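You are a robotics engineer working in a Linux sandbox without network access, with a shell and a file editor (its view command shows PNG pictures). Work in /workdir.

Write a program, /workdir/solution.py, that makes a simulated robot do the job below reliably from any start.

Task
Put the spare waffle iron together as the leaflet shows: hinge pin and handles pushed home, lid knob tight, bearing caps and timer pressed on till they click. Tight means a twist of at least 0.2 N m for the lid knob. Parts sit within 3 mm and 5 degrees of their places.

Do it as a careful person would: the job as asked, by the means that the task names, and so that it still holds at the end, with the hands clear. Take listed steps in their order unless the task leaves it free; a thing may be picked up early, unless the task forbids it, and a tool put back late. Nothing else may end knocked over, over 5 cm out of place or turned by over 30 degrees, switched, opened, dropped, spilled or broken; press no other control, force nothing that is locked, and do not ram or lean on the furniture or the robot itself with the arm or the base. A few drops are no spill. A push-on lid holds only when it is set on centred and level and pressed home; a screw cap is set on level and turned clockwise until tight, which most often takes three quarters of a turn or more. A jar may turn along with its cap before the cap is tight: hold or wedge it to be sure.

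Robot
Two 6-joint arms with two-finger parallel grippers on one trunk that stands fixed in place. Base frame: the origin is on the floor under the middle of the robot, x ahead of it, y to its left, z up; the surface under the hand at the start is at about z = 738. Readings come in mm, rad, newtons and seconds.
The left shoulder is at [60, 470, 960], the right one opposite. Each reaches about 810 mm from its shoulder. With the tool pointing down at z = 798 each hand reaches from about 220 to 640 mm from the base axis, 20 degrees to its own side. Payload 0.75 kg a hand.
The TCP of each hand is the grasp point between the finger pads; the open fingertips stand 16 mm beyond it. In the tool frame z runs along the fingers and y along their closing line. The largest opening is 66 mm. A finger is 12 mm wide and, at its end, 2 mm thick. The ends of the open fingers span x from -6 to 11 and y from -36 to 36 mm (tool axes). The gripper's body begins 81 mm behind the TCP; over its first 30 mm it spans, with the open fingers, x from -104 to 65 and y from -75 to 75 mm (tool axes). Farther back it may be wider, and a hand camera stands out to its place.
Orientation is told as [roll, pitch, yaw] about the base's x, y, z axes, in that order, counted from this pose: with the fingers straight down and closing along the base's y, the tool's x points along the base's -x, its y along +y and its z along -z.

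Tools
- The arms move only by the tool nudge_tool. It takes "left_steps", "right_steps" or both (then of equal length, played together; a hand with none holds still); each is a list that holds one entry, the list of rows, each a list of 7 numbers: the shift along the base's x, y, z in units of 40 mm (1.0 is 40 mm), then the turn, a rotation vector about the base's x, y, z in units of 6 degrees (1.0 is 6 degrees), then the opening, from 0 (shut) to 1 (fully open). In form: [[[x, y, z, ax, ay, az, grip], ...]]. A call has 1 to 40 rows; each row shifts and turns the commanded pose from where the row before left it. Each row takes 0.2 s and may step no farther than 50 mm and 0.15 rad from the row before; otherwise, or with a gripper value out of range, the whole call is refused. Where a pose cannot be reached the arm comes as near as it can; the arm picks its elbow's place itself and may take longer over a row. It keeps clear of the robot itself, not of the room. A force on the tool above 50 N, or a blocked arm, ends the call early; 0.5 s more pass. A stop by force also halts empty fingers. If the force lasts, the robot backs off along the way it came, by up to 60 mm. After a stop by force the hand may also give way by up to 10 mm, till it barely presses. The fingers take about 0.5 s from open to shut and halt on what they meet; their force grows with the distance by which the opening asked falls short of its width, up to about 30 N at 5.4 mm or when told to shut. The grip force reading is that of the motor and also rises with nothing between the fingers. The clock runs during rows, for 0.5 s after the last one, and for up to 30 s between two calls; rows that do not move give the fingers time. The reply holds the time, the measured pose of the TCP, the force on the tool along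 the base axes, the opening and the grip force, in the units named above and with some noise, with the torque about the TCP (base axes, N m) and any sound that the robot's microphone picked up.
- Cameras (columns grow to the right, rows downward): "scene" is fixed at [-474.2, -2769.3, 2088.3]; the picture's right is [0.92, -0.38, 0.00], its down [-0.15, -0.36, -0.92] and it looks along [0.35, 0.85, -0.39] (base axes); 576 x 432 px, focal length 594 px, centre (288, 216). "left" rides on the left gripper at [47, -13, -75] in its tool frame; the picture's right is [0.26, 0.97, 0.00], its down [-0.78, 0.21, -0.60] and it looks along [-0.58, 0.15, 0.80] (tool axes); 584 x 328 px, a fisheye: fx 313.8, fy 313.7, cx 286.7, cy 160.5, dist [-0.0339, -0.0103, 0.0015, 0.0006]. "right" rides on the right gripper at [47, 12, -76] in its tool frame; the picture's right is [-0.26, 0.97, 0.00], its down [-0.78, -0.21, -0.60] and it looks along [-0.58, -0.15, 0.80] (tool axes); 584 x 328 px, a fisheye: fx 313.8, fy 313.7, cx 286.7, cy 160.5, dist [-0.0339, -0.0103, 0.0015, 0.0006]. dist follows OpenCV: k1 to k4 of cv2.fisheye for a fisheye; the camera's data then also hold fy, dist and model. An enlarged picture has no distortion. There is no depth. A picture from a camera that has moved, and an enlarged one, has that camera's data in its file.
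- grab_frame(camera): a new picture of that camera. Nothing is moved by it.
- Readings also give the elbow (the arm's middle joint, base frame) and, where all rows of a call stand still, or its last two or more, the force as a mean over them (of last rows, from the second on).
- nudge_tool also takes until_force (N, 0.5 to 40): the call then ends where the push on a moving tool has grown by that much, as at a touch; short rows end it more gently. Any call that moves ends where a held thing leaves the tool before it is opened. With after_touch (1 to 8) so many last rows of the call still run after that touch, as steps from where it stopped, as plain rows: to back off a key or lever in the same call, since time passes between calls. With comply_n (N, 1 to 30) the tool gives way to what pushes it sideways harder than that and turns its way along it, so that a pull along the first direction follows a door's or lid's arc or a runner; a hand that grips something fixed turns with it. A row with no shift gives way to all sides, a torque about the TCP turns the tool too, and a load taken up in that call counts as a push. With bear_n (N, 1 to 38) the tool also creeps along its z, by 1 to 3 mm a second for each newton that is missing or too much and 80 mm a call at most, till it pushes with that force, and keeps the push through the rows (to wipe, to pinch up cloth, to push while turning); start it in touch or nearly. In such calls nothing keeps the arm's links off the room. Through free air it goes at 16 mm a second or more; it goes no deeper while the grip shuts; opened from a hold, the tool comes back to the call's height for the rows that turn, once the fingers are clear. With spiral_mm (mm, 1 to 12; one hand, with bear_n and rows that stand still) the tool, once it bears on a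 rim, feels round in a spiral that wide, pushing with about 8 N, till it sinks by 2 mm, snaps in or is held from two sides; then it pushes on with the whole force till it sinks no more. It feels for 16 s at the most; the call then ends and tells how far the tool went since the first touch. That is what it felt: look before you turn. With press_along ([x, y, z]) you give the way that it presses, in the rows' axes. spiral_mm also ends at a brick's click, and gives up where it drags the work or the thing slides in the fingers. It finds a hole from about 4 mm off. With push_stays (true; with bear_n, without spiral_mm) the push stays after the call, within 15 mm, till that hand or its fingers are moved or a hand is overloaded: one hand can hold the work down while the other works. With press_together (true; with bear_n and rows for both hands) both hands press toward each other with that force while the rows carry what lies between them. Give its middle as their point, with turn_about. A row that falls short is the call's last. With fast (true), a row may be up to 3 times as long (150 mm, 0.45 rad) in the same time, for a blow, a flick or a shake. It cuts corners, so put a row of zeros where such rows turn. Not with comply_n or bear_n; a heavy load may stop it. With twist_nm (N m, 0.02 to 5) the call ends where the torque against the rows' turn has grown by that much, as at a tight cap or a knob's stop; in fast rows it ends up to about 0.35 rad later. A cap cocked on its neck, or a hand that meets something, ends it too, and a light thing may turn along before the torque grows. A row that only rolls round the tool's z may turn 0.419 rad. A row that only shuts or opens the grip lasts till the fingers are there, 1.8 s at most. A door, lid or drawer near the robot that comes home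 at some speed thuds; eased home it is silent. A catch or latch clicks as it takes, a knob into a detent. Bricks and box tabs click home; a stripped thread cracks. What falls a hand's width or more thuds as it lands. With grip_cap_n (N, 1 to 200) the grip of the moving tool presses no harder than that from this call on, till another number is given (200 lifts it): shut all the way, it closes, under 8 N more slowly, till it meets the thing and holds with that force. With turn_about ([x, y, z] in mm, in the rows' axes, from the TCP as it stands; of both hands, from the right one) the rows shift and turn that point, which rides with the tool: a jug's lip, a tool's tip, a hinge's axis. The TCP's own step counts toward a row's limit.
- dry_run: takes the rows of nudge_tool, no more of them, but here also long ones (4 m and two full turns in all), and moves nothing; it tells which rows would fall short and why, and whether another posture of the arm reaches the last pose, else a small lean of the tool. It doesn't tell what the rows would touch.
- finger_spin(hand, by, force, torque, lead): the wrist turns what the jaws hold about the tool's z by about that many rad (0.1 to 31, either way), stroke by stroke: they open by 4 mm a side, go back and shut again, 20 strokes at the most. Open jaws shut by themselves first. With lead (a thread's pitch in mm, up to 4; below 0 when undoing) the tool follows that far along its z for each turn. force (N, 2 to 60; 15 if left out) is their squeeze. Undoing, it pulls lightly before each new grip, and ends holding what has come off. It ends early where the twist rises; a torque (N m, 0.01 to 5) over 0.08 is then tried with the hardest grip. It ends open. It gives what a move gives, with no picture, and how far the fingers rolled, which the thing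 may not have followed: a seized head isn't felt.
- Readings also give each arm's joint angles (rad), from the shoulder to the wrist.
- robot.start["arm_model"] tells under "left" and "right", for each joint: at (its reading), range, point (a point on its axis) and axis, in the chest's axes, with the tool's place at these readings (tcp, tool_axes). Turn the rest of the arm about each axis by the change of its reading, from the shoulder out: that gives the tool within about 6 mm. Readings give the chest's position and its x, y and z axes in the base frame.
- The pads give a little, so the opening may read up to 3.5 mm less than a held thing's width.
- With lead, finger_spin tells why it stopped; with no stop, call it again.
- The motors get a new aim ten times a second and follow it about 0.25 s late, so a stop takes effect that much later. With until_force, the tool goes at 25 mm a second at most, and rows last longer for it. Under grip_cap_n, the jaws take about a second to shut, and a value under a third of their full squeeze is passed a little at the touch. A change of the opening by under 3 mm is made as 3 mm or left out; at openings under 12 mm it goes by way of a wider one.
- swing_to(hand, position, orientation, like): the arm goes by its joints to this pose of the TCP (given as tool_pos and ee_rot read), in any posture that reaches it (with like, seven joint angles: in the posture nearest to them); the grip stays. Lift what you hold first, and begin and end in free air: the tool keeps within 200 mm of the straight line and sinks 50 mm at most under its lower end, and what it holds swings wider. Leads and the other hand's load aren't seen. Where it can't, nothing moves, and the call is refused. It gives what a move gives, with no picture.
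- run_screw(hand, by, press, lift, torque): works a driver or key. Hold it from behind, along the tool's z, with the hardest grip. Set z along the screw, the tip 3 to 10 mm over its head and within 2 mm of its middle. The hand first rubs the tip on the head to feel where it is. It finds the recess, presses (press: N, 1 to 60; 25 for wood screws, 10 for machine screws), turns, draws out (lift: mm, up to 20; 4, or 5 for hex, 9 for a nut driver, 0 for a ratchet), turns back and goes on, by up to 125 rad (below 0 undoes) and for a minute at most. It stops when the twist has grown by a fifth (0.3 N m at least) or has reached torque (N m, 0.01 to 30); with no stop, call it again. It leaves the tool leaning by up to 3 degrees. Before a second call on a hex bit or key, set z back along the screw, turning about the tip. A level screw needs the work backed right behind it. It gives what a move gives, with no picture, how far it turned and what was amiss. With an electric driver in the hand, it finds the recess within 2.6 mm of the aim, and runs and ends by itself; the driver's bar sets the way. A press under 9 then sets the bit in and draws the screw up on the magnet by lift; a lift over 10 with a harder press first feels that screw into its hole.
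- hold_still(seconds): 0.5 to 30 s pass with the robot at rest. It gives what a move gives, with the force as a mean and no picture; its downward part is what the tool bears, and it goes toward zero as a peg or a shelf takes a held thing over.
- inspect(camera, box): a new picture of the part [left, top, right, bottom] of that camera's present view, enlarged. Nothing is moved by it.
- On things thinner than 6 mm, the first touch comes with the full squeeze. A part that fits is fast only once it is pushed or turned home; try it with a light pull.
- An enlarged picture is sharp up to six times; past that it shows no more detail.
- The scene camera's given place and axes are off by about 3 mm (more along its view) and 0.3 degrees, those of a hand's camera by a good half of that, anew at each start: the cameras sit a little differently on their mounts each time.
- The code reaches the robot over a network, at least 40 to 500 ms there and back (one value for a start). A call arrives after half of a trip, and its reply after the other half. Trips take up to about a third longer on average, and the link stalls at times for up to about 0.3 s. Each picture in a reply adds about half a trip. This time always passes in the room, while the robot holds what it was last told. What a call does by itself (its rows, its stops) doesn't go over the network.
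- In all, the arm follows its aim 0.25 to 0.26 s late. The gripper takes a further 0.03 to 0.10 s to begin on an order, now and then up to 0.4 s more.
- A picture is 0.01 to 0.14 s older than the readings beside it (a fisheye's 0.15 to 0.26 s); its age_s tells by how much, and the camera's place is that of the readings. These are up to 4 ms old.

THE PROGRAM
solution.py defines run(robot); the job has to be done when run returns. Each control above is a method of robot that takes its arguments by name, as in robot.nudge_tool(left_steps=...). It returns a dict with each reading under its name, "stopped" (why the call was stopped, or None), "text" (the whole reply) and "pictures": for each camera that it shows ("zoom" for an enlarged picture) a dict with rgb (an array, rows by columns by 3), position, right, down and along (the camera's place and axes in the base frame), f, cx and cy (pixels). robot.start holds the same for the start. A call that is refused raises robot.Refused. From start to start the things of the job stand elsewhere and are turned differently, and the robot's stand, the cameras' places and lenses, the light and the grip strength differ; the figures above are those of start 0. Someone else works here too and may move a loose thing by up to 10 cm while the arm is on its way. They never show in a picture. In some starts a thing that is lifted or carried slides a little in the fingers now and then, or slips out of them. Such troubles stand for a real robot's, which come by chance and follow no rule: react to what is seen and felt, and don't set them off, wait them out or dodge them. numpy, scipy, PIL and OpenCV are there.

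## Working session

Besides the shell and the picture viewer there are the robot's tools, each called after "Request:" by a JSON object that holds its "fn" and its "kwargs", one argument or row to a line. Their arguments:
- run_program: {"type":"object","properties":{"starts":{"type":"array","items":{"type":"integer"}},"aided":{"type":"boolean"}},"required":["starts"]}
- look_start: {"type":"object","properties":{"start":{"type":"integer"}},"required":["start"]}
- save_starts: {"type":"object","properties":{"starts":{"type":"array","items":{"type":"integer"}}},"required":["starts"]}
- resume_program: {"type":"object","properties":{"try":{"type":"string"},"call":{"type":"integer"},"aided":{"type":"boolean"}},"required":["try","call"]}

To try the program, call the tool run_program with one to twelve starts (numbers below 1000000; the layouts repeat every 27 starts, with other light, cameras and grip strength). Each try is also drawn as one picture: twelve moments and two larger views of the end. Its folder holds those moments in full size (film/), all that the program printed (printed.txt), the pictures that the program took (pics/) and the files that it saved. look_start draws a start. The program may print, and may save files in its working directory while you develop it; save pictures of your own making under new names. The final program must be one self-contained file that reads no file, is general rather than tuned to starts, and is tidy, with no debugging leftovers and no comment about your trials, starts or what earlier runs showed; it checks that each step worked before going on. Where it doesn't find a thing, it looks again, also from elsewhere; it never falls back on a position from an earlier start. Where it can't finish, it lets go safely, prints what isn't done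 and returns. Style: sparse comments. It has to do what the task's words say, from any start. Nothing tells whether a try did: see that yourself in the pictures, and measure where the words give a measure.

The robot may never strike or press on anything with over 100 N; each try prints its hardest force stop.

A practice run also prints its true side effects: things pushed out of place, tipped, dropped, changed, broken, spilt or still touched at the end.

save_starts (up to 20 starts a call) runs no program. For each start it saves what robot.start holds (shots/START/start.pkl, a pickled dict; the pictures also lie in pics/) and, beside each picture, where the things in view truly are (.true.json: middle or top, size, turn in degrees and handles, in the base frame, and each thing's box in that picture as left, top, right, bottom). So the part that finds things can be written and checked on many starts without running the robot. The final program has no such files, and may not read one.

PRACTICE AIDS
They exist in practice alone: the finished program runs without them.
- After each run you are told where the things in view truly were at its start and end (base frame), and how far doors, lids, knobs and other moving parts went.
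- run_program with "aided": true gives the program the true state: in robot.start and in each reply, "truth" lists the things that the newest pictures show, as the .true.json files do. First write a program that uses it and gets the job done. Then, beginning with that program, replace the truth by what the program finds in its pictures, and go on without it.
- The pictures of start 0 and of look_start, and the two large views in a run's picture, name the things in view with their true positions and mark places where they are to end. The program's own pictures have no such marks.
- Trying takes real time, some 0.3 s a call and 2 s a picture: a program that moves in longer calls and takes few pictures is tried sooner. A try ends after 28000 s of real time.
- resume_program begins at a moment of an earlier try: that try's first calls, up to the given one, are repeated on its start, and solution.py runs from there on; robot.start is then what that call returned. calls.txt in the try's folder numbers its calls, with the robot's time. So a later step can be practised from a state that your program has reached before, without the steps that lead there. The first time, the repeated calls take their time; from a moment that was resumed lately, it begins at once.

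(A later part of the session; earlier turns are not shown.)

```bash
cd /workdir; ls; wc -l src/*.py; cat mk.sh; cat exp14.py; cat mkfinal.py
```

```text
__pycache__
alltruth.txt
bundle.py
calib.py
crop.py
dims1.pkl
errm.py
errm2.py
exp1.py
exp10.py
exp11.py
exp12.py
exp13.py
exp14.py
exp15.py
exp16.py
exp17.py
exp18.py
exp19.py
exp2.py
exp20.py
exp21.py
exp22.py
exp3.py
exp4.py
exp5.py
exp6.py
exp7.py
exp8.py
exp9.py
fing.py
kin.py
kin2.sh
lg.sh
m2.py
meas.py
mk.sh
mkfinal.py
mont.py
pics
plot.py
pmodels.py
rep.py
replay.py
res.py
runs
shots
showlog.py
solution.py
src
start0
sub.py
tmp
topview.py
tune.py
vv.py
   225 src/a_core.py
   186 src/b_shape.py
   113 src/c_edge.py
   173 src/d_parts.py
    62 src/dev_kin.py
   179 src/dev_log.py
    82 src/dev_min.py
   171 src/e_belief.py
   227 src/f_arm.py
   153 src/g_find.py
   353 src/h_world.py
   345 src/i_survey.py
   369 src/j_hands.py
   332 src/k_table.py
   278 src/l_fit.py
   271 src/l_pair.py
   429 src/m_job.py
  3948 total
#!/bin/bash
# usage: mk.sh extra files...
cat src/[a-z]_*.py "$@" > solution.py && python -m py_compile solution.py && wc -l solution.py

def run(robot):
    w = Full(Spy(robot)); w.moves = []
    full_run(w, w.work)
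import glob, re
s = "".join(open(f).read() for f in sorted(glob.glob("src/[a-z]_*.py")))
hooks = "record|advanced|report2|report|noted|noted_end|troubled"
s = re.sub(r"    def (%s)\(self[^\n]*\):\n        pass\n\n" % hooks, "", s)
s = s.replace("return self.report(seat)", "return")
s = re.sub(r"^ +self\.(%s)\([^\n]*\)\n" % hooks, "", s, flags=re.M)
s = re.sub(r"    def project\(self.*?\n\n", "", s, count=1, flags=re.S)
s = re.sub(r"\n    def on_level\(self.*?\n\n", "\n", s, count=1, flags=re.S)
assert not re.search(r"\b(%s)\(" % hooks, s)
open("solution.py", "w").write(s)
compile(s, "solution.py", "exec")
print(s.count("\n"), "lines; longest", max(map(len, s.split("\n"))))
```

```bash
cd /workdir; cat src/l_fit.py
```

```text
# ---------------------------------------------------------------- bringing a part to its seat

class Seat:
    """Where a part belongs on its base; it goes in along way for depth mm, of which the hand leaves short."""

    def __init__(self, kind, base, local, depth, way=-EZ, mouth=(0, 0, 0), short=0.0, over=28):
        self.kind, self.base, self.local, self.depth, self.short = kind, base, local, depth, short
        self.local_way, self.mouth, self.over, self.part = way, vec(*mouth), over, None

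    def way(self):
        return self.base.pose()[:3, :3] @ self.local_way

    def across(self, angle):
        return rot(angle * self.way()) @ self.base.pose()[:3, :3] @ np.roll(self.local_way, 1)

    def pose(self, out=0.0):
        return shifted(self.base.pose() @ self.local, -out * self.way())

    def spot(self):
        return apply(self.pose(self.depth), self.mouth)

    def tool(self, out=0.0):
        """The pose of the tool that holds the part so far out."""
        return self.pose(out) @ inv(self.part.local)

    def out(self):
        return (self.pose() - self.part.pose())[:3, 3] @ self.way()

    def aside(self, point=(0, 0, 0)):
        off = apply(self.part.pose(), point) - apply(self.pose(), point)
        return off - (off @ self.way()) * self.way()

    def turned(self):
        D = inv(self.pose()) @ self.part.pose()
        yaw = wrap(yaw_of(D), 2 * np.pi / self.kind.turns) if self.kind.turns else 0
        return np.hypot(np.arccos(min(1.0, D[2, 2])), yaw) / DEG

    def holds(self, out, aside=4.0, turned=9.0):
        return self.out() < out and np.linalg.norm(self.aside(self.kind.centre)) < aside and self.turned() < turned


class Fitter(Workplace):
    def plan(self, seat, arms, grips):
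        places = [(0, T) for T in alike(seat.kind, seat.pose(seat.short))]
        return self.choose(arms, seat.part, grips, places, -(seat.depth - seat.short + 30) * seat.way())

    def relay(self, seat, arms, grips):
        """Lays a part down where a hand can take it straight to its seat."""
        part = seat.part
        yaw = yaw_of(inv(self.axes) @ seat.pose())
        rests = [flat(0, 0, 0, yaw + a * DEG) for a in ((0, -25, 25, -50, 50) if part.kind.turns else (0,))]
        giver = min(SIDE, key=lambda hand: outreach(hand, part.pose()))
        rate = lambda T: (abs(outreach(arms[0].hand, T) - 450) / 100 + max(0, outreach(giver, T) - 640) / 20
                          + np.linalg.norm((T - part.pose())[:2, 3]) / 400)
        places = sorted(((rate(T) - min(spare, 20) / 40, T) for spare, T in self.spots(part, rests, 25)),
                        key=lambda p: p[0])
        good = []
        for cost, T in places[:600:15]:
            if plan := self.as_if(part, T, lambda: self.plan(seat, arms, grips)):
                good += [(cost + plan[0], B) for B in alike(part.kind, T)[::1 if part.kind.turns else 4]]
        self.shift_to(part, self.arms, good)

    def fetch(self, seat, arms, grips=None):
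        self.stand_up(seat.part)
        grips = grips or every_grip(seat.kind)
        plan = self.plan(seat, arms, grips)
        if plan is None or plan[0] > 2.5:
            self.relay(seat, arms, grips)
            plan = self.plan(seat, arms, grips)
        if plan is None:
            raise Trouble(f"no way to bring the {seat.kind.name} to its seat")
        _, arm, grip, place = plan
        seat.local = inv(seat.base.pose()) @ shifted(place, seat.short * seat.way())
        self.take(arm, seat.part, grip)
        return arm

    def watch(self, eye, spot):
        """Brings a free hand to where its camera shows a spot."""
        arm = self.other(eye)
        if eye.watched is not None and np.linalg.norm(eye.watched - spot) < 30:
            return True
        around_spot = spot + 14 * np.vstack([np.eye(3), -np.eye(3)])
        screens = [(hand_shape(arm.width), inv(arm.pose()))] + [
            (p.shape, inv(p.pose())) for p in self.parts if p is not arm.held]
        for distances in ((230, 290), (360, 440), (540,)):
            rated = []
            for far in distances:
                for k, T in enumerate(self.viewpoints(eye, spot, far, (32, 22, 45))[:40:2]):
                    at = (T @ eye.eye.local)[:3, 3]
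                    hidden = np.any([s.hides(apply(B, around_spot + 12 * unit(at - spot)), apply(B, at))
                                     for s, B in screens], axis=0)
                    rated.append((hidden.mean() + 0.02 * k + far / 600, T))
            if self.go_to_any(eye, [T for _, T in sorted(rated, key=lambda r: r[0])]):
                eye.watched = spot
                return True
        return False

    def study(self, arm, seat, sway=0.5):
        """Measures the held part against the work, with both cameras."""
        part = arm.held
        self.doubt_hold(arm, sway * arm.hold.sway)
        seen = work_seen = False
        for view in self.pictures((arm, self.other(arm)), (seat.spot() + part.centre()) / 2, part.kind.field):
            seen |= bool(self.measure(view, part) if seen and part.kind in SMALL else self.measure_held(view, arm))
            work_seen |= self.measure_work(view)
        if not (seen and work_seen):
            raise Trouble(f"the {part.kind.name} is not seen against its seat")

    def look_over(self, arm, part):
        poses = self.viewpoints(arm, part.centre(), 190 + part.shape.size, (55, 40, 70))
        return self.go_to_any(arm, poses[self.belief.dice.randint(8):] + poses)

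    def review(self, seat):
        """Measures a part that has been let go against the rest of the work, if need be from other places."""
        part, seen = seat.part, False
        arms = sorted(self.arms, key=lambda a: gap(a.pose(), part.pose())[0])
        self.unsettle()
        for eyes in (arms, arms[:1], arms[1:]):
            if eyes is arms or self.look_over(eyes[0], part):
                for view in self.pictures(eyes, part.centre(), part.kind.field):
                    self.measure_work(view, part)
                    seen |= bool(self.measure(view, part) if seen else self.search(
                        view, [part], lambda k: part.loosen(spread(1, 1, 1, 0.8, 0.8, 0.8) * k * k)))
            if seen:
                return self.report(seat)
        raise self.lose(part)

    def find_work(self):
        for arm in self.arms[::-1] * 2:
            self.unsettle(2)
            if self.look_over(arm, self.frame) and self.measure_work(self.picture(arm), leeways=(3, 8, 20, 40)):
                return
            self.rest(arm)
        raise Trouble("the frame is not seen")

    def line_up(self, arm, seat):
        at = lambda out: seat.tool(seat.depth + out)
        self.make_way(arm, at(seat.over))
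        self.watch(self.other(arm), seat.spot())
        self.study(arm, seat, 1.0)
        if gap(arm.pose(), at(seat.over))[0] > 18:
            self.make_way(arm, at(seat.over))
        self.glide(arm, at(9), 5)
        self.settle(arm, lambda: at(7), 1.0, 3)
        self.study(arm, seat)
        self.glide(arm, at(4), 3)
        arm.touching = seat.base

    def enter(self, arm, seat):
        """Finds the mouth of the seat, if need be in hops around where it is seen."""
        for k in range(14):
            at = lambda out: shifted(seat.tool(seat.depth + out), 0.75 * np.sqrt(k) * seat.across(2.4 * k))
            if k:
                self.relax(arm)
                self.glide(arm, at(4), 2)
                if k % 4 == 1:
                    self.unsettle()
                    self.study(arm, seat, 1.5)
                self.settle(arm, lambda: at(3), 0.6, 2)
            if self.advance(arm, lambda: at(-6), seat.way(), 2.0, near=1.5, step=3.0) < 2.5:
                return True
        return False

    def wiggle(self, arm, seat):
        """Frees a part that has jammed on its way in."""
        T, pivot = seat.tool(seat.out() - 2), seat.spot() + seat.way() * (seat.depth - seat.out()) / 2
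        sides = [seat.across(a) * min(1, a / 2, 2 * np.pi - a / 2) for a in np.arange(1, 25) * np.pi / 6]
        self.play(arm, [pose(pivot, rot(2 * DEG * d)) @ shifted(T, 1.5 * d - pivot) for d in sides], 2 * seat.way())

    def slide_in(self, arm, seat, most_jams=3):
        """Pushes on gently, in stages, as the frame slides on the table under a few newtons."""
        jams, push = 0, 5.0 if seat.local_way[2] else 2.8
        while True:
            aim = seat.short if seat.out() < seat.short + 28 else seat.out() - 20
            self.advance(arm, lambda: seat.tool(aim), seat.way(), push, 0 if aim else 2.0, step=3.5)
            self.unsettle()
            self.study(arm, seat, 1.5)
            self.report(seat)
            if seat.out() < seat.short + (2.0 if seat.local_way[2] else 1.0):
                return True
            if seat.out() > aim + 3 * (aim > seat.short):
                jams += 1
                if jams > most_jams:
                    return False
                self.wiggle(arm, seat)

    def true_up(self, arm, seat, within, point=(0, 0, 0)):
        """Shifts a part that rests loosely on its seat to the middle of it."""
        arm.borne /= 3
        for _ in range(3):
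            self.relax(arm)
            self.study(arm, seat, 1.0)
            self.report(seat)
            off = seat.aside(point)
            if np.linalg.norm(off) < within:
                break
            goal = shifted(arm.pose(), -off)
            self.advance(arm, lambda: goal, -unit(off), 3.0, near=0.4, step=1.5)
            self.unsettle(0.5)

    def back_out(self, arm, seat):
        self.relax(arm)
        arm.borne = seat.kind.weight
        self.glide(arm, shifted(arm.pose(), (seat.out() - seat.depth - 15) * seat.way()), 3)
        arm.touching = None
        self.unsettle(3)

    def release(self, arm, seat):
        out = 0 if seat.local_way[2] else seat.out()
        aside = seat.aside() @ seat.base.pose()[:3, :3] * (arm.touching is None)
        local = shifted(seat.local, aside - out * seat.local_way)
        seat.part.fitted = True
        self.let_go(arm, seat.base, local, spread(*1.5 + 2 * np.abs(seat.local_way), 2, 2, 2))
        self.review(seat)

    def install(self, seat, arms, go_in, grips=None):
        """Fetches the part, brings it in by go_in(arm) and lets go of it."""
        if seat.part.fitted:
            return self.review(seat)
        arm = self.fetch(seat, arms, grips)
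        try:
            for _ in range(3):
                self.line_up(arm, seat)
                if go_in(arm):
                    return self.release(arm, seat)
                self.back_out(arm, seat)
            raise Trouble(f"the {seat.kind.name} does not go in")
        except Trouble:
            if arm.held and arm.touching and arm.has_hold():
                self.back_out(arm, seat)
            raise

    def sits(self, seat, *limits):
        """Whether a part is within some limits of its seat; a near miss is measured again from other places."""
        for arm in sorted(self.arms, key=lambda arm: outreach(arm.hand, seat.pose())):
            near_miss = not seat.holds(*limits) and seat.holds(*(limit + 3 for limit in limits))
            if near_miss and self.look_over(arm, seat.part):
                seat.part.loosen(spread(1, 1, 1, 0.8, 0.8, 0.8))
                self.review(seat)
        return seat.holds(*limits)

    def report(self, seat):
        pass

    def press(self, arms, seat, presses, force):
        """Presses a part down with the fingertips till it clicks."""
        arm, grip = self.handiest(arms, seat.part, presses)
        clicks = self.clicks
        self.reach_for(arm, seat.part, grip)
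        if self.clicks == clicks:
            self.advance(arm, lambda: seat.pose() @ grip.T, -EZ, force, force)
        self.relax(arm)
        self.draw_back(arm, grip.opening)
        seat.part.put(seat.base, seat.local, spread(0.6, 0.6, 1.0, 2, 2, 1))

    def holds_fast(self, seat):
        """Tries a part with a light pull."""
        arm, grip = self.handiest(self.arms, seat.part, every_grip(seat.kind))
        self.reach_for(arm, seat.part, grip)
        self.set_grip(arm, 0)
        goal, pops = shifted(arm.pose(), 5 * EZ), self.pops
        short = self.advance(arm, lambda: goal, EZ, 1.0, step=2.0)
        self.relax(arm)
        self.draw_back(arm, grip.opening)
        return short > 2.5 and self.pops == pops

    def poke(self, arm, seat, face):
        """Pushes a part to its stop with the tips of the shut fingers."""
        _, grip = self.handiest([arm], seat.part, pokes_at(face - 5 * seat.local_way, seat.local_way))
        self.reach_for(arm, seat.part, grip)
        self.advance(arm, lambda: seat.pose(-7) @ grip.T, seat.way(), 2.8, step=3.0)
        self.relax(arm)
        self.glide(arm, shifted(arm.pose(), -8 * seat.way()), 4)
        self.draw_back(arm, 0)
        seat.part.put(seat.base, seat.local, spread(*0.8 + 3 * np.abs(seat.local_way), 2, 2, 2))
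        self.review(seat)
```

```bash
cd /workdir; cat src/m_job.py
```

```text
# ---------------------------------------------------------------- the leaflet's steps

ORDER = (PAN, BLOCK, BLOCK, HOUSING, CAP, CAP, HANDLE, EARED, BOSSED, LID, PIN, KNOB, TIMER, HANDLE)
ROLL, TIGHT, TIGHT_AT_LEAST = 2.6, 0.5, 0.36
CAP_PRESSES = presses_on((0, 0, 36.2), EY, 26) + presses_on((0, 0, 36.2), EX, 16)
TIMER_PRESSES = presses_on((0, 0, 19.5), EX, 30)
PIN_PLAY = seen_from(pose(10 * EZ), spread(0.5, 2.0, 0.6, 1.5, 8, 1.0))


class Job(Pair):
    done = 0

    def steps(self):
        frame, housing, lid = self.frame, self.housing, self.lid
        handle = lambda base, z: Seat(HANDLE, base, flat(221, 0, z), 66, -EX, (-37, 0, 10))
        return [(self.fit_pan, Seat(PAN, frame, flat(0, 0, 17.8), 5)),
                *[(self.fit_block, Seat(BLOCK, frame, flat(x, 0, 92), 12)) for x in (-150, 150)],
                (self.fit_housing, Seat(HOUSING, frame, flat(1, 0, 106), 12)),
                *[(self.fit_clip, Seat(CAP, frame, flat(x, 0, 104), 28, short=4)) for x in (-150, 150)],
                (self.fit_handle, handle(housing, 10)),
                (self.fit_eared, Seat(EARED, housing, flat(0, 0, 4), 22, short=7)),
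                (self.fit_bossed, Seat(BOSSED, housing, flat(0, 0, 23), 6)),
                (self.fit_lid, Seat(LID, housing, flat(0, 0, 30), 15, mouth=(-116, 0, -8))),
                (self.fit_pin, Seat(PIN, housing, flat(-116, -13, 30), 60, EY, (0, 45, 10))),
                (self.fit_knob, Seat(KNOB, lid, flat(0, 0, 35), 15.6, short=5)),
                (self.fit_clip, Seat(TIMER, lid, flat(57.75, 0, 36), 11, short=4.3)),
                (self.fit_handle, handle(lid, 12))]

    def plug_in(self, seat, arms, grips=None):
        self.install(seat, arms, lambda arm: self.enter(arm, seat) and self.slide_in(arm, seat), grips)

    def lay_on(self, seat, arms, within):
        def go_in(arm):
            self.advance(arm, lambda: seat.tool(), -EZ, 5.0, 2.0, step=3.0)
            self.true_up(arm, seat, within)
            return seat.out() < 4
        self.install(seat, arms, go_in)

    def insist(self, seat, *limits):
        if not self.sits(seat, *limits):
            seat.part.fitted = False
            raise Trouble(f"the {seat.kind.name} does not sit in its place")

    def fit_pan(self, seat):
        """The pan may come to lie on the fence, so it is measured afresh from above, where all of its rim shows."""
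        self.lay_on(seat, [self.right], 1.2)
        self.look_over(self.right, seat.part)
        seat.part.put(seat.base, seat.local, spread(4, 4, 0.2, 0.1, 0.1, 2))
        view = self.picture(self.right, seat.part.centre(), PAN.field)
        if not (self.measure_work(view, seat.part) and self.measure(view, seat.part)):
            raise self.lose(seat.part)
        seat.part.loosen(spread(0.7, 0.7, 1.5, 0.7, 0.7, 0.3))
        self.review(seat)
        self.insist(seat, 1.5, 2.5 + 0.15 * self.tries, 1.8)

    def fit_block(self, seat):
        self.plug_in(seat, self.arms[::-1])
        self.insist(seat, 2.5)

    def fit_housing(self, seat):
        if not seat.part.fitted:
            self.stage_housing(seat)
            self.bring_by_both(seat, self.left)
            self.release_by_both(seat.part, seat.base, seat.local)
        self.review(seat)
        self.insist(seat, 2.5)

    def fit_clip(self, seat):
        clicks = self.clicks
        self.plug_in(seat, self.arms[::-1])
        self.insist(seat, seat.short + 2.8)
        self.press(self.arms, seat, CAP_PRESSES if seat.kind is CAP else TIMER_PRESSES, 38.0)
        if self.clicks == clicks:
            self.review(seat)
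            self.insist(seat, 4, 2.5, 5)
            if not (self.tries and self.holds_fast(seat)):
                raise Trouble(f"the {seat.kind.name} has not clicked")

    def push_home(self, seat, face):
        for _ in range(2):
            if seat.out() > 1.0:
                self.poke(self.right, seat, face)
        if not self.sits(seat, 1.8, 4, 45):
            raise Trouble(f"the {seat.kind.name} is not home")

    def fit_handle(self, seat):
        go_in = lambda arm: self.enter(arm, seat) and (self.slide_in(arm, seat, 2) or seat.out() < 25)
        self.install(seat, [self.right], go_in, [g for g in every_grip(HANDLE) if g.T[0, 0] > 0])
        self.push_home(seat, vec(37, 0, 12))

    def fit_eared(self, seat):
        """Both hands bring the grid into the housing; then the right one sways its ears into the notches."""
        part, arm = seat.part, self.right
        if not part.fitted:
            self.stage_eared(seat)
            self.bring_by_both(seat, arm)
            self.leave(self.left)
            try:
                self.sway_in(arm, seat)
            finally:
                self.release_by_both(part, seat.base, seat.local)
        self.review(seat)
        self.insist(seat, 2.0, 2.8, 1.8)

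    def sway_in(self, arm, seat):
        part, held = seat.part, inv(seat.part.local)
        ear = apply(held, PAD)
        arm.borne /= 2
        for k in range(4):
            self.advance(arm, lambda: seat.pose() @ held, -EZ, 4.0, 2.0, step=3.0)
            self.study(arm, seat, 1.5)
            self.report(seat)
            if seat.holds(1.8, 4, 1.8):
                return self.true_up(arm, seat, 1.3)
            self.play(arm, [seat.pose(-1) @ pose(ear + 2.5 * np.sin(a / 3) * EX, rz((1.5 + k) * DEG * np.sin(a)))
                            @ pose(-ear) @ held for a in np.arange(1, 37) * np.pi / 6], -2 * EZ)

    def reach_across(self, arm, seat):
        """The arm cannot raise the grid so far out: it lifts it near the shoulder, then goes only outward and down."""
        part, bearing = seat.part, lambda v: np.arctan2(v[1], v[0])
        grips = [Grip(26 * EZ, -u, rot(u * lean * DEG) @ -EZ, 22, abs(lean - 30 + 3 * self.tries) / 15, play=10)
                 for u in around(15) for lean in (20, 30, 40, 50)]
        self.rest(self.other(arm))
        self.take(arm, part, self.handiest([arm], part, grips)[1])
        outward = unit((seat.pose()[:3, 3] - shoulder(arm.hand)) * (1, 1, 0))
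        seat.local = seat.local @ flat(0, 0, 0, bearing(outward) - bearing(seat.tool()[:3, 2]))

        def at(short, out, tip):
            edge, tipped = seat.pose(6)[:3, 3] - 87 * outward, rot(tip * np.cross(outward, EZ))
            return pose(edge + out * EZ - short * outward, tipped) @ shifted(seat.tool(), -edge)

        down = lambda tip: shifted(at(2, 0, tip), apply(at(2, 0, 0), PAD) - apply(at(2, 0, tip), PAD))
        bent = lambda T: arm.joints(T) is not None and arm.joints(T)[2] > 0.8
        tip = next((a for a in np.arange(0, 31, 2) * DEG if bent(at(14, 45, a)) and bent(down(a))), None)
        near = next((T for T in (at(short, 65, 0) for short in range(14, 300, 10))
                     if bent(T) and arm.effort(arm.joints(T), arm.borne) < EASE - 0.3), None)
        if tip is None or near is None:
            raise Trouble(f"the {arm.hand} hand does not reach")
        self.travel(arm, near)
        self.glide(arm, at(14, 45, tip), 12)
        arm.touching = seat.base
        try:
            self.watch(self.other(arm), seat.spot())
            self.study(arm, seat, 1.0)
        finally:
            self.glide(arm, at(4, 8, tip), 4)
            self.advance(arm, lambda: at(3, 0, tip), -EZ, 3.0, step=3.0)
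            self.advance(arm, lambda: down(tip), unit((down(tip) - at(2, 9, tip))[:3, 3]), 6.0, 2.0, step=3.0)
            self.release(arm, seat)

    def nudge(self, arm, seat, within):
        """Slides a part that lies loose on its seat to the middle of it."""
        part = seat.part
        _, grip = self.handiest([arm], part, every_grip(part.kind))
        self.reach_for(arm, part, grip)
        self.grasp(arm, part, grip)
        part.fitted, arm.borne, arm.borne_at = False, part.kind.weight, PAD
        try:
            self.watch(self.other(arm), seat.spot())
            self.true_up(arm, seat, within)
        finally:
            self.release(arm, seat)

    def fit_bossed(self, seat):
        if seat.part.parent is self.table and seat.part.centre()[1] > 0:
            self.reach_across(self.left, seat)
        else:
            self.lay_on(seat, [self.right], 1.0)
        for within in (1.0, 1.6):
            if not seat.holds(1.8, within, 2.5):
                self.nudge(self.right, seat, 0.9)
        self.insist(seat, 1.8, 2.5, 2.5)

    def fit_lid(self, seat):
        """The lid goes over the grid's stud first, then its knuckle is swayed in between the lugs."""
        x, y = apply(inv(self.housing.pose()), self.of_kind(BOSSED)[0].pose()[:3, 3])[:2]
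        stud = Seat(LID, self.housing, flat(x, y, 30, y / 116), 25, mouth=seat.mouth, short=19, over=55)
        stud.part = self.lid

        def go_in(arm):
            if not self.enter(arm, stud):
                return False
            self.play(arm, [stud.pose(19 - k / 4) @ flat(0, 0, 0, 2.5 * DEG * np.sin(k * np.pi / 4))
                            @ inv(self.lid.local) for k in range(1, 37)])
            self.study(arm, seat, 2.0)
            self.report(seat)
            if apply(inv(seat.pose()) @ self.lid.pose(), (-116, 0, 0))[2] > 15:
                return False
            self.advance(arm, lambda: seat.tool(), -EZ, 6.0, 2.0, step=3.0)
            self.true_up(arm, seat, 0.9, (58, 0, 0))
            return seat.out() < 3
        self.install(stud, [self.right], go_in)
        self.report(seat)
        self.insist(seat, 2.0, 4.0, 3)

    def fit_pin(self, seat):
        self.plug_in(seat, [self.right], [g for g in every_grip(PIN) if g.T[1, 0] < 0])
        self.push_home(seat, vec(0, -45, 10))

    def pin_roll(self, seat):
        """The pin rolls freely in its bore; measures how far its square head is from level."""
        pin = seat.part
        self.look_over(self.right, pin)
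        self.unsettle()
        view = self.picture(self.right, pin.centre(), PIN.field)
        self.measure_work(view, pin)

        def try_roll(angle):
            pin.put(seat.base, seat.local @ pose(10 * EZ, ry(angle)) @ pose(-10 * EZ), PIN_PLAY)
            return self.expect(view, pin).best(self.belief.dice).worth()

        try_roll(max(np.arange(-40, 41, 10) * DEG, key=try_roll))
        self.review(seat)
        return wrap(rotvec((inv(seat.pose()) @ pin.pose())[:3, :3])[1], np.pi / 2)

    def level_pin(self, seat):
        """Two fingertips lay the head level; a head that stands on edge is first stroked down at one side."""
        for _ in range(6):
            roll = self.pin_roll(seat)
            if abs(roll) > 2.5 * DEG:
                seat.part.put(seat.base, seat.local, spread(0.3, 0.3, 0.3, 0.3, 0.3, 0.3))
                self.press([self.right], seat, presses_on((0, -28, 20), EX, 6) if abs(roll) < 25 * DEG
                           else presses_on((np.sign(roll) * 3.8, -34, 6), EX, 30), 2.0)
            elif seat.out() > 1.3:
                self.poke(self.right, seat, vec(0, -45, 10))
            else:
                return
        raise Trouble("the hinge pin does not lie home and level")

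    def roll(self, arm, q, start, end, step=0.14, **how):
        """Turns the wrist alone; the other joints stay at q."""
        angles = np.linspace(start, end, int(abs(end - start) / step) + 2)[1:]
        return self.send({arm: arm.rows([np.r_[q[:5], a] for a in angles]) + arm.still(2)}, **how)

    def stroke(self, arm, seat, sense):
        """Grips the knob and turns it once as far as the wrist goes; True if it has become tight."""
        self.set_grip(arm, 44)
        self.roll(arm, arm.q, arm.q[5], -sense * ROLL)
        axis = lambda: apply(seat.pose(), (0, 0, 14)) + seat.aside()
        self.settle(arm, lambda: pose(axis() + PAD[2] * EZ, rz(yaw_of(arm.pose() @ pose(R=DOWN))) @ DOWN), 0.7, 3)
        q = arm.q
        self.set_grip(arm, 0)
        if arm.width < 22:
            raise Trouble("the fingers missed the lid knob")
        if self.roll(arm, q, q[5], sense * ROLL, **({"twist_nm": 0.25} if sense > 0 else {})):
            return False
        twists = [0.0]
        for aim in np.arange(arm.q[5], min(arm.q[5] + 0.8, ROLL + 0.35), 3 * DEG):
            self.roll(arm, q, aim, aim + 3 * DEG, 0.03)
            twists.append(abs(self.reply[arm.hand + "_moment"][2]))
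            if min(twists[-2:]) > TIGHT:
                break
        self.roll(arm, q, arm.q[5], arm.q[5])
        return np.mean(twists[-3:]) > TIGHT_AT_LEAST

    def turn_knob(self, seat, senses):
        """Makes strokes till the knob is tight; False if they run out first."""
        arm, knob, tight = self.right, seat.part, False
        _, grip = self.handiest([arm], knob, spin_grips())
        self.reach_for(arm, knob, grip)
        self.watch(self.left, knob.centre())
        for sense in senses:
            tight = self.stroke(arm, seat, sense)
            self.unsettle(0.5)
            knob.loosen(spread(0.5, 0.5, 1.5, 1, 1, 0.1))
            for view in self.pictures([self.left], knob.centre(), 200):
                self.measure_work(view)
            self.report(seat)
            if tight:
                break
        self.draw_back(arm, 46)
        self.review(seat)
        return tight

    def fit_knob(self, seat):
        if not seat.part.fitted:
            stud = apply(inv(self.lid.pose()), self.of_kind(BOSSED)[0].pose()[:3, 3])
            seat.local = flat(*np.clip(stud[:2], -0.8, 0.8), 35)
            self.plug_in(seat, [self.right], spin_grips())
            self.insist(seat, 9)
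        if not self.turn_knob(seat, [1] * 9):
            raise Trouble("the lid knob does not get tight")
        if not seat.holds(2.0):
            self.turn_knob(seat, [-1] * 3)
            raise Trouble("the lid knob binds before it is down")

    def centre_lid(self, seat, handle):
        """The lid can swing a little on its pin; its handle is brought over the middle of the frame."""
        arm, lid, stem = self.right, self.lid, vec(165, 0, 22)
        astray = lambda: apply(inv(self.frame.pose()), handle.centre())[1]
        for within in (1.0, 1.2, 1.5, 2.0, 2.5):
            _, grip = self.handiest([arm], lid, grips_at(stem, EY, 14.2, play=9))
            self.make_way(arm, lid.pose() @ grip.T @ pose(-55 * EZ))
            self.unsettle()
            for view in self.pictures(self.arms[::-1], apply(lid.pose(), stem), 300):
                self.measure_work(view)
            self.report(seat)
            if abs(astray()) < within:
                return
            square = lid.local @ flat(-60, 0, 0, -astray() / 281) @ flat(60, 0, 0)
            self.reach_for(arm, lid, grip)
            self.set_grip(arm, 0)
            aside = apply(inv(self.housing.pose() @ square @ grip.T) @ arm.pose(), PAD)[1] * arm.pose()[:3, 1]
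            goal = shifted(arm.pose(), -aside)
            self.advance(arm, lambda: goal, -unit(aside), 3.0, near=0.2, step=1.5)
            self.relax(arm)
            lid.put(self.housing, square, spread(0.7, 1.0, 0.3, 0.2, 0.2, 0.5))
            self.draw_back(arm, grip.opening)
        if not self.sits(seat, 2.0, 2.5, 1.5):
            raise Trouble("the lid does not lie square on the housing")

    def free_hands(self):
        for arm in self.arms:
            part = arm.held
            if part is not None and not arm.has_hold():
                arm.held, arm.borne = None, 0.0
                part.put(self.table, self.laid_like(part, UPRIGHT), np.zeros((6, 6)))
                self.lose(part)
                self.dropped.append(part.kind)
            if arm.held is None and arm.touching is not None:
                self.relax(arm)
                self.draw_back(arm, arm.width + 16)
        for arm in self.arms:
            if arm.held is not None:
                self.put_back(arm)
            arm.grip = 1.0

    def attempt(self, action, most):
        for self.tries in range(most):
            try:
                if self.tries:
                    self.free_hands()
                if self.tries and self.frame.fitted:
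                    self.find_work()
                if self.lost:
                    self.survey()
                return action()
            except Exception as trouble:
                self.troubled(trouble)
                if self.tries == most - 1 or isinstance(trouble, Missing):
                    raise
                print(f"Trying again: {trouble}.")

    def troubled(self, trouble):
        pass

    def do_step(self, step, seat):
        if seat.part is None or not seat.part.fitted:
            hand = min(SIDE, key=lambda hand: outreach(hand, seat.pose()))
            loose = [p for p in self.of_kind(seat.kind) if not p.fitted]
            seat.part = min(loose, key=lambda p: outreach(hand, p.pose()))
        part = seat.part
        if self.tries and part.kind in (PAN, BOSSED, LID) and part.parent is self.table:
            self.clear_spot(self.way_in(part))
        if self.tries in (2, 4) and part.kind in LARGE and part.parent is self.table and min(
                outreach(hand, part.pose()) for hand in SIDE) > 700:
            self.draw_nearer(part)
        if self.tries in (2, 4) and part.kind in SMALL and part.parent is self.table:
            self.find_anew(part)
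        try:
            step(seat)
        except Trouble:
            arm = part.parent
            if arm in self.arms and not arm.has_hold() and np.linalg.norm((seat.pose() - part.pose())[:2, 3]) < (
                    25 if seat.local_way[2] else seat.depth - 10):
                self.release(arm, seat)
            raise

    def recheck(self, step, seat):
        """Does a step again if its part has worked loose since."""
        if seat.part.fitted:
            self.look_over(min(self.arms, key=lambda arm: outreach(arm.hand, seat.pose())), seat.part)
            seat.part.loosen(spread(*0.3 + 1.5 * np.abs(seat.local_way), 1, 1, 1))
            self.review(seat)
        if not (seat.part.fitted and seat.holds(1.3, 3, 4)):
            self.do_step(step, seat)

    def recheck_pin(self, seat):
        if not seat.part.fitted:
            self.do_step(self.fit_pin, seat)
        self.level_pin(seat)

    def assemble(self, steps):
        self.frame.fitted = True
        for step, seat in steps:
            self.attempt(lambda: self.do_step(step, seat), 6)
            self.done += 1

    def check_over(self, steps):
        for step, seat in steps:
            if seat.kind is HANDLE or self.pops and seat.kind in (CAP, TIMER):
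                self.attempt(lambda: self.recheck(step, seat), 3)
        last = {seat.kind: seat for _, seat in steps}
        self.attempt(lambda: self.centre_lid(last[LID], last[HANDLE].part), 3)
        self.attempt(lambda: self.recheck_pin(last[PIN]), 2)

    def work(self):
        for arm in self.arms:
            self.rest(arm)
        for arm in self.arms[::-1]:
            self.calibrate_mount(arm)
            self.get_bearings(arm)
            self.rest(arm)
        self.survey()
        self.plan_table()
        self.attempt(self.prepare, 8)
        steps = self.steps()
        self.assemble(steps)
        self.check_over(steps)

    def stand_back(self):
        for action in (self.free_hands, self.free_hands, lambda: self.rest(self.left), lambda: self.rest(self.right)):
            try:
                action()
            except Exception as trouble:
                print(f"While clearing the hands: {trouble}.")


def run(robot):
    job = Job(robot)
    try:
        job.work()
        print("The waffle iron is assembled.")
    except Exception as trouble:
        print(f"Stopped: {trouble}. Not done: {', '.join(k.name for k in ORDER[job.done:]) or 'the last check'}.")
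    finally:
        job.stand_back()
```

```bash
cd /workdir; cat tmp/sum.sh; cat tmp/jd.py; cat src/dev_log.py | head -120
```

```text
for d in /workdir/runs/$1_*; do echo "== $(basename $d) $(awk '/^#### attempt/{s=$3} /heard/{match($0,/heard.: .[a-z, ]*/); printf "%s:%s ", substr(s,6), substr($0,RSTART+9,RLENGTH-9)}' $d/out.txt)"; grep -E "^(TROUBLE|LOST|FAILED|TRUTH|ROLLED|Traceback)" $d/out.txt | sed "s/Trouble('//;s/')//;s/<lambda> //;s/do_step //" | cut -c1-150; done
import sys,re,glob,numpy as np
def load(d):
    rows=[]
    for l in open(d+'/out.txt'):
        m=re.match(r'JUDGE (.{14}) \[(.*)\] yaw (\S+) height (\S+)(?: tilt (\S+))?',l)
        if m: rows.append([m[1].strip(),np.array(m[2].split(),float),float(m[3]),int(m[5] or 0)])
    rows=rows[:14]
    if len(rows)<14: return None
    X=[0,-150,150,41,-150,150,221,0,0,62,-116,0,58,221]
    a=(rows[2][1][1]+rows[5][1][1]-rows[1][1][1]-rows[4][1][1])/600
    o=sum(rows[k][1] for k in (1,2,4,5))/5*(1,1,0)
    for r,x in zip(rows,X): r[1]=r[1]-o-(0,a*x,0)
    return rows
print(' '*12,'pan        housing    lowH       eared      bossed     lid        pin        knob       timer      upH')
for d in sorted(sum([glob.glob('runs/%s_*'%r) for r in sys.argv[1:]],[])):
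    rows=load(d)
    if rows: print('%-12s'%d[5:], ' '.join('%4.1f %4.1f '%tuple(rows[k][1][:2]) for k in (0,3,6,7,8,9,10,11,12,13)), max([(max(abs(r[2]),r[3]),r[0]) for r in rows]))


import pickle, time, copy
np.set_printoptions(suppress=True, precision=2, linewidth=200)
OUT = open("out.txt", "w")
def say(*a):
    print(*a, file=OUT, flush=True)
NAMES = {'waffle iron frame': (FRAME, 0), 'drip pan': (PAN, 0), 'bearing block': (BLOCK, 0), 'iron housing': (HOUSING, -41), 'eared waffle grid': (EARED, 0),
         'bossed waffle grid': (BOSSED, 0), 'iron lid': (LID, -62.5), 'hinge pin': (PIN, 0), 'iron handle': (HANDLE, 0), 'bearing cap': (CAP, 0), 'lid knob': (KNOB, 0), 'clip-on timer': (TIMER, 0)}
def true_parts(reply):
    return [(NAMES[t['name']][0], flat(*t['centre'][:2], t['foot_top_z'][0], t['yaw'] * DEG) @ flat(NAMES[t['name']][1], 0, 0), t) for t in reply.get('truth', []) if t['name'] in NAMES]
def show(T):
    return '(%.1f %.1f %.1f | %.1f %.1f %.1f)' % (*T[:3, 3], *Rotation.from_matrix(T[:3, :3]).as_euler('xyz', degrees=True))
class Spy:
    def __init__(self, robot):
        self.robot, self.start, self.Refused, self.n, self.truth, self.pic = robot, robot.start, robot.Refused, 0, true_parts(robot.start), None
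    def __getattr__(self, name):
        def call(**kw):
            r = getattr(self.robot, name)(**kw); self.n += 1
            if r.get('truth'):
                new = true_parts(r)
                for k in {k for k, _, _ in new}:
                    mine, old = [t for t in new if t[0] is k], [t for t in self.truth if t[0] is k]
                    for t in mine:
                        if old: old.pop(int(np.argmin([gap(o[1], t[1])[0] for o in old])))
                    self.truth = [t for t in self.truth if t[0] is not k] + mine + old
            if r.get('pictures'): self.pic = list(r['pictures'].values())[0]
            extra = {k: v for k, v in r.items() if not k.startswith(("left_", "right_", "chest", "stopped in")) and k not in ("text", "pictures", "truth", "time", "head pan, tilt") and v is not None and 'times;' not in k and 'joints allow' not in k and k not in ('taken', 'stops so far')}
            if extra: say('   !! call', self.n, name, str(extra)[:420])
            return r
        return call
class Logged:
    views = None
    def picture(self, arm, *a, **k):
        view = super().picture(arm, *a, **k)
        self.flush(); self.cur = (self.robot.n, view, [])
        if self.views is not None:
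            self.views.append(dict(n=self.robot.n, hand=arm.hand, pic=self.robot.pic, reply={k: v for k, v in self.reply.items() if k not in ('pictures', 'truth')}, eye=arm.eye.pose(), truth=[(k.name, T) for k, T, t in self.robot.truth]))
        return view
    def flush(self):
        if getattr(self, 'cur', None):
            n, view, marks = self.cur
            im = (255 * (view.rgb / 255.) ** 0.75).astype(np.uint8); im[~view.free] = im[~view.free] // 2 + np.uint8([0, 0, 60])
            for uv, good in marks:
                for u in uv: cv2.circle(im, tuple(np.round(u * 8).astype(int)), 4, (0, 255, 0) if good else (255, 0, 255), -1, cv2.LINE_AA, 3)
            cv2.putText(im, '%d %s' % (n, view.arm.hand), (3, 14), 0, 0.5, (255, 255, 0))
            cv2.imwrite('v%04d.jpg' % n, im[..., ::-1], [cv2.IMWRITE_JPEG_QUALITY, 90]); self.cur = None
    def record(self, view, part, fit, good):
        if getattr(self, 'cur', None) and self.cur[1] is view: self.cur[2].append((fit.trace().uv, good))
        name = part.kind.name if hasattr(part, 'kind') else 'fingers'
        err = ''
        ts = [T for k, T, t in self.robot.truth if hasattr(part, 'kind') and k is part.kind]
        if ts:
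            P = part.pose(); T = min(ts, key=lambda T: np.linalg.norm(T[:3, 3] - P[:3, 3]))
            err = 'err %s %.1f' % (P[:3, 3] - T[:3, 3], wrap(yaw_of(P) - yaw_of(T), 2 * np.pi / part.kind.turns if part.kind.turns else 1e-9) / DEG)
        say('    v%d %s %-13s %s m%.2f n%3d s%4.1f d%s %s' % (self.robot.n, view.arm.hand[0], name, 'ok ' if good else 'BAD', fit.match, fit.shown, fit.strain, show(inv(fit.C0) @ fit.C), err))
    def noted(self, view, trials):
        for t in sorted(trials, key=lambda t: -t.rank)[:4]:
            fit, kind = t.fit, t.kind
            if t.rank > 0.3:
                P = view.arm.eye.pose() @ fit.C
                k, B, _ = min(self.robot.truth, key=lambda t: np.linalg.norm(t[1][:2, 3] - P[:2, 3]), default=(kind, P, 0))
                say('      try v%d %-13s r%.2f %s m%.2f n%3d s%4.1f tint %.2f sh%s f%s at %s  true %s %.0f mm %.0f deg' % (self.robot.n, kind.name, t.rank, 'GOOD' if t.good else 'no  ', fit.match, fit.shown, fit.strain, tint(view, kind, fit.C), *by_pieces(fit, kind), P[:2, 3].round(), k.name, np.linalg.norm(B[:2, 3] - P[:2, 3]), wrap(yaw_of(P) - yaw_of(B), 2 * np.pi / (kind.turns or 99)) / DEG))
    def report2(self, view, part, near, far):
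        say('      wide v%d %s %-13s near %.2f n%d far %.2f n%d gain %.2f d%s' % (self.robot.n, view.arm.hand[0], part.kind.name, near.worth(), near.shown, far.worth(), far.shown, far.worth() - near.worth(), show(inv(near.C) @ far.C)))
    def noted_end(self, view, part, k, pixels, shown):
        say('      end v%d k%d px %.0f shown %.2f sense %.2f' % (self.robot.n, k, pixels, shown, part.sense))
    def advanced(self, arm, goal, way, force):
        say('      adv c%d %s F%.1f left %.1f off %s w%.1f f%s dq%s' % (self.robot.n, arm.hand[0], force, (goal()[:3, 3] - arm.pose()[:3, 3]) @ way, show(pose(arm.pose()[:3, 3] - goal()[:3, 3], arm.pose()[:3, :3] @ goal()[:3, :3].T)), arm.width, arm.force.round(), ((arm.aim + arm.sag(arm.q) - arm.q) / DEG).round(1)))
    def take(self, arm, part, grip):
        T = part.pose() @ grip.T
        say('== take', part.kind.name, arm.hand, 'c%d r %.0f tilt %.0f slant %.0f' % (self.robot.n, np.linalg.norm((T[:3, 3] - shoulder(arm.hand))[:2]), np.arccos(-T[2, 2] * .99999) / DEG, grip.slant / DEG))
        super().take(arm, part, grip)
        say('   held w%.1f' % arm.width, show(inv(pose(PAD)) @ part.local @ grip.shut @ pose(PAD)))
    moves = None
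    def send(self, plans, **how):
        r = super().send(plans, **how)
        if self.moves is not None:
            for arm in plans:
                self.moves.append(dict(n=self.robot.n, hand=arm.hand, q=arm.q.copy(), aim=arm.aim.copy(), side=arm.side.copy(), load=arm.load(arm.q), free=arm.touching is None and r, bias=arm.bias.copy(), force=arm.force, moment=np.array(self.reply[arm.hand + '_moment']), sag=arm.sag(arm.q), pushing=arm.pushing))
        return r

def save_state(w, name):
    robot, w.robot, cur, w.cur, views, w.views = w.robot, None, getattr(w, 'cur', None), None, w.views, None
    kinds = {id(k): n for n, k in globals().items() if isinstance(k, Kind)}; shapes = {id(k.shape): n for n, k in globals().items() if isinstance(k, Kind)}
    class P(pickle.Pickler):
        def persistent_id(self, o):
            if id(o) in kinds: return ('k', kinds[id(o)])
            if id(o) in shapes: return ('s', shapes[id(o)])
            if isinstance(o, type) and globals().get(o.__name__) is o: return ('c', o.__name__)
    with open('state_%s_%d.pkl' % (name, robot.n), 'wb') as f: P(f).dump({k: v for k, v in w.__dict__.items() if k not in ('moves', 'reply')})
    say('## saved', name, robot.n)
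    w.robot, w.cur, w.views = robot, cur, views
def load_state(cls, robot, blob, n):
    import io, base64, zlib
    class U(pickle.Unpickler):
        def persistent_load(self, p):
            return globals()[p[1]].shape if p[0] == 's' else globals()[p[1]]
    w = cls.__new__(cls); w.__dict__.update(U(io.BytesIO(zlib.decompress(base64.b64decode(blob)))).load()); w.robot = Spy(robot); w.robot.n = n
    return w
def truth_init(w):
    zt = w.robot.truth[0][1][2, 3]
    for k, T, t in w.robot.truth:
        w.parts.append(Part(w.belief, k, w.table, shifted(T, (0, 0, -zt)), spread(3, 3, 0.15, 0.05, 0.05, 1)))
    w.leaflet = apply(w.of_kind(FRAME)[0].pose(), crust(corners(pm(260), (135, 345), (0, 275)), 12.0))
    for arm in w.arms: w.rest(arm)
    for arm in w.arms: w.calibrate_mount(arm)
    for arm, spots in ((w.right, ((600, -170), (380, -150), (690, -640), (390, -560))), (w.left, ((600, -100), (380, -80), (400, 230), (680, 380)))):
        for spot in spots:
            w.go_to_any(arm, w.viewpoints(arm, vec(*spot, 740), 450, (70, 60, 50), (290, 150)))
            w.measure_all(w.picture(arm), within=620)
        w.rest(arm)
def finish(w):
    w.flush(); pickle.dump(w.moves, open('moves.pkl', 'wb'))
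    if w.views is not None: pickle.dump(w.views, open('views.pkl', 'wb'))
def _report(self, seat):
    tr = ''; part = seat.part
    ts = [t for k, T, t in self.robot.truth if k is part.kind]
    if ts:
        t = min(ts, key=lambda t: np.linalg.norm(np.array(t['centre']) - part.centre()))
```

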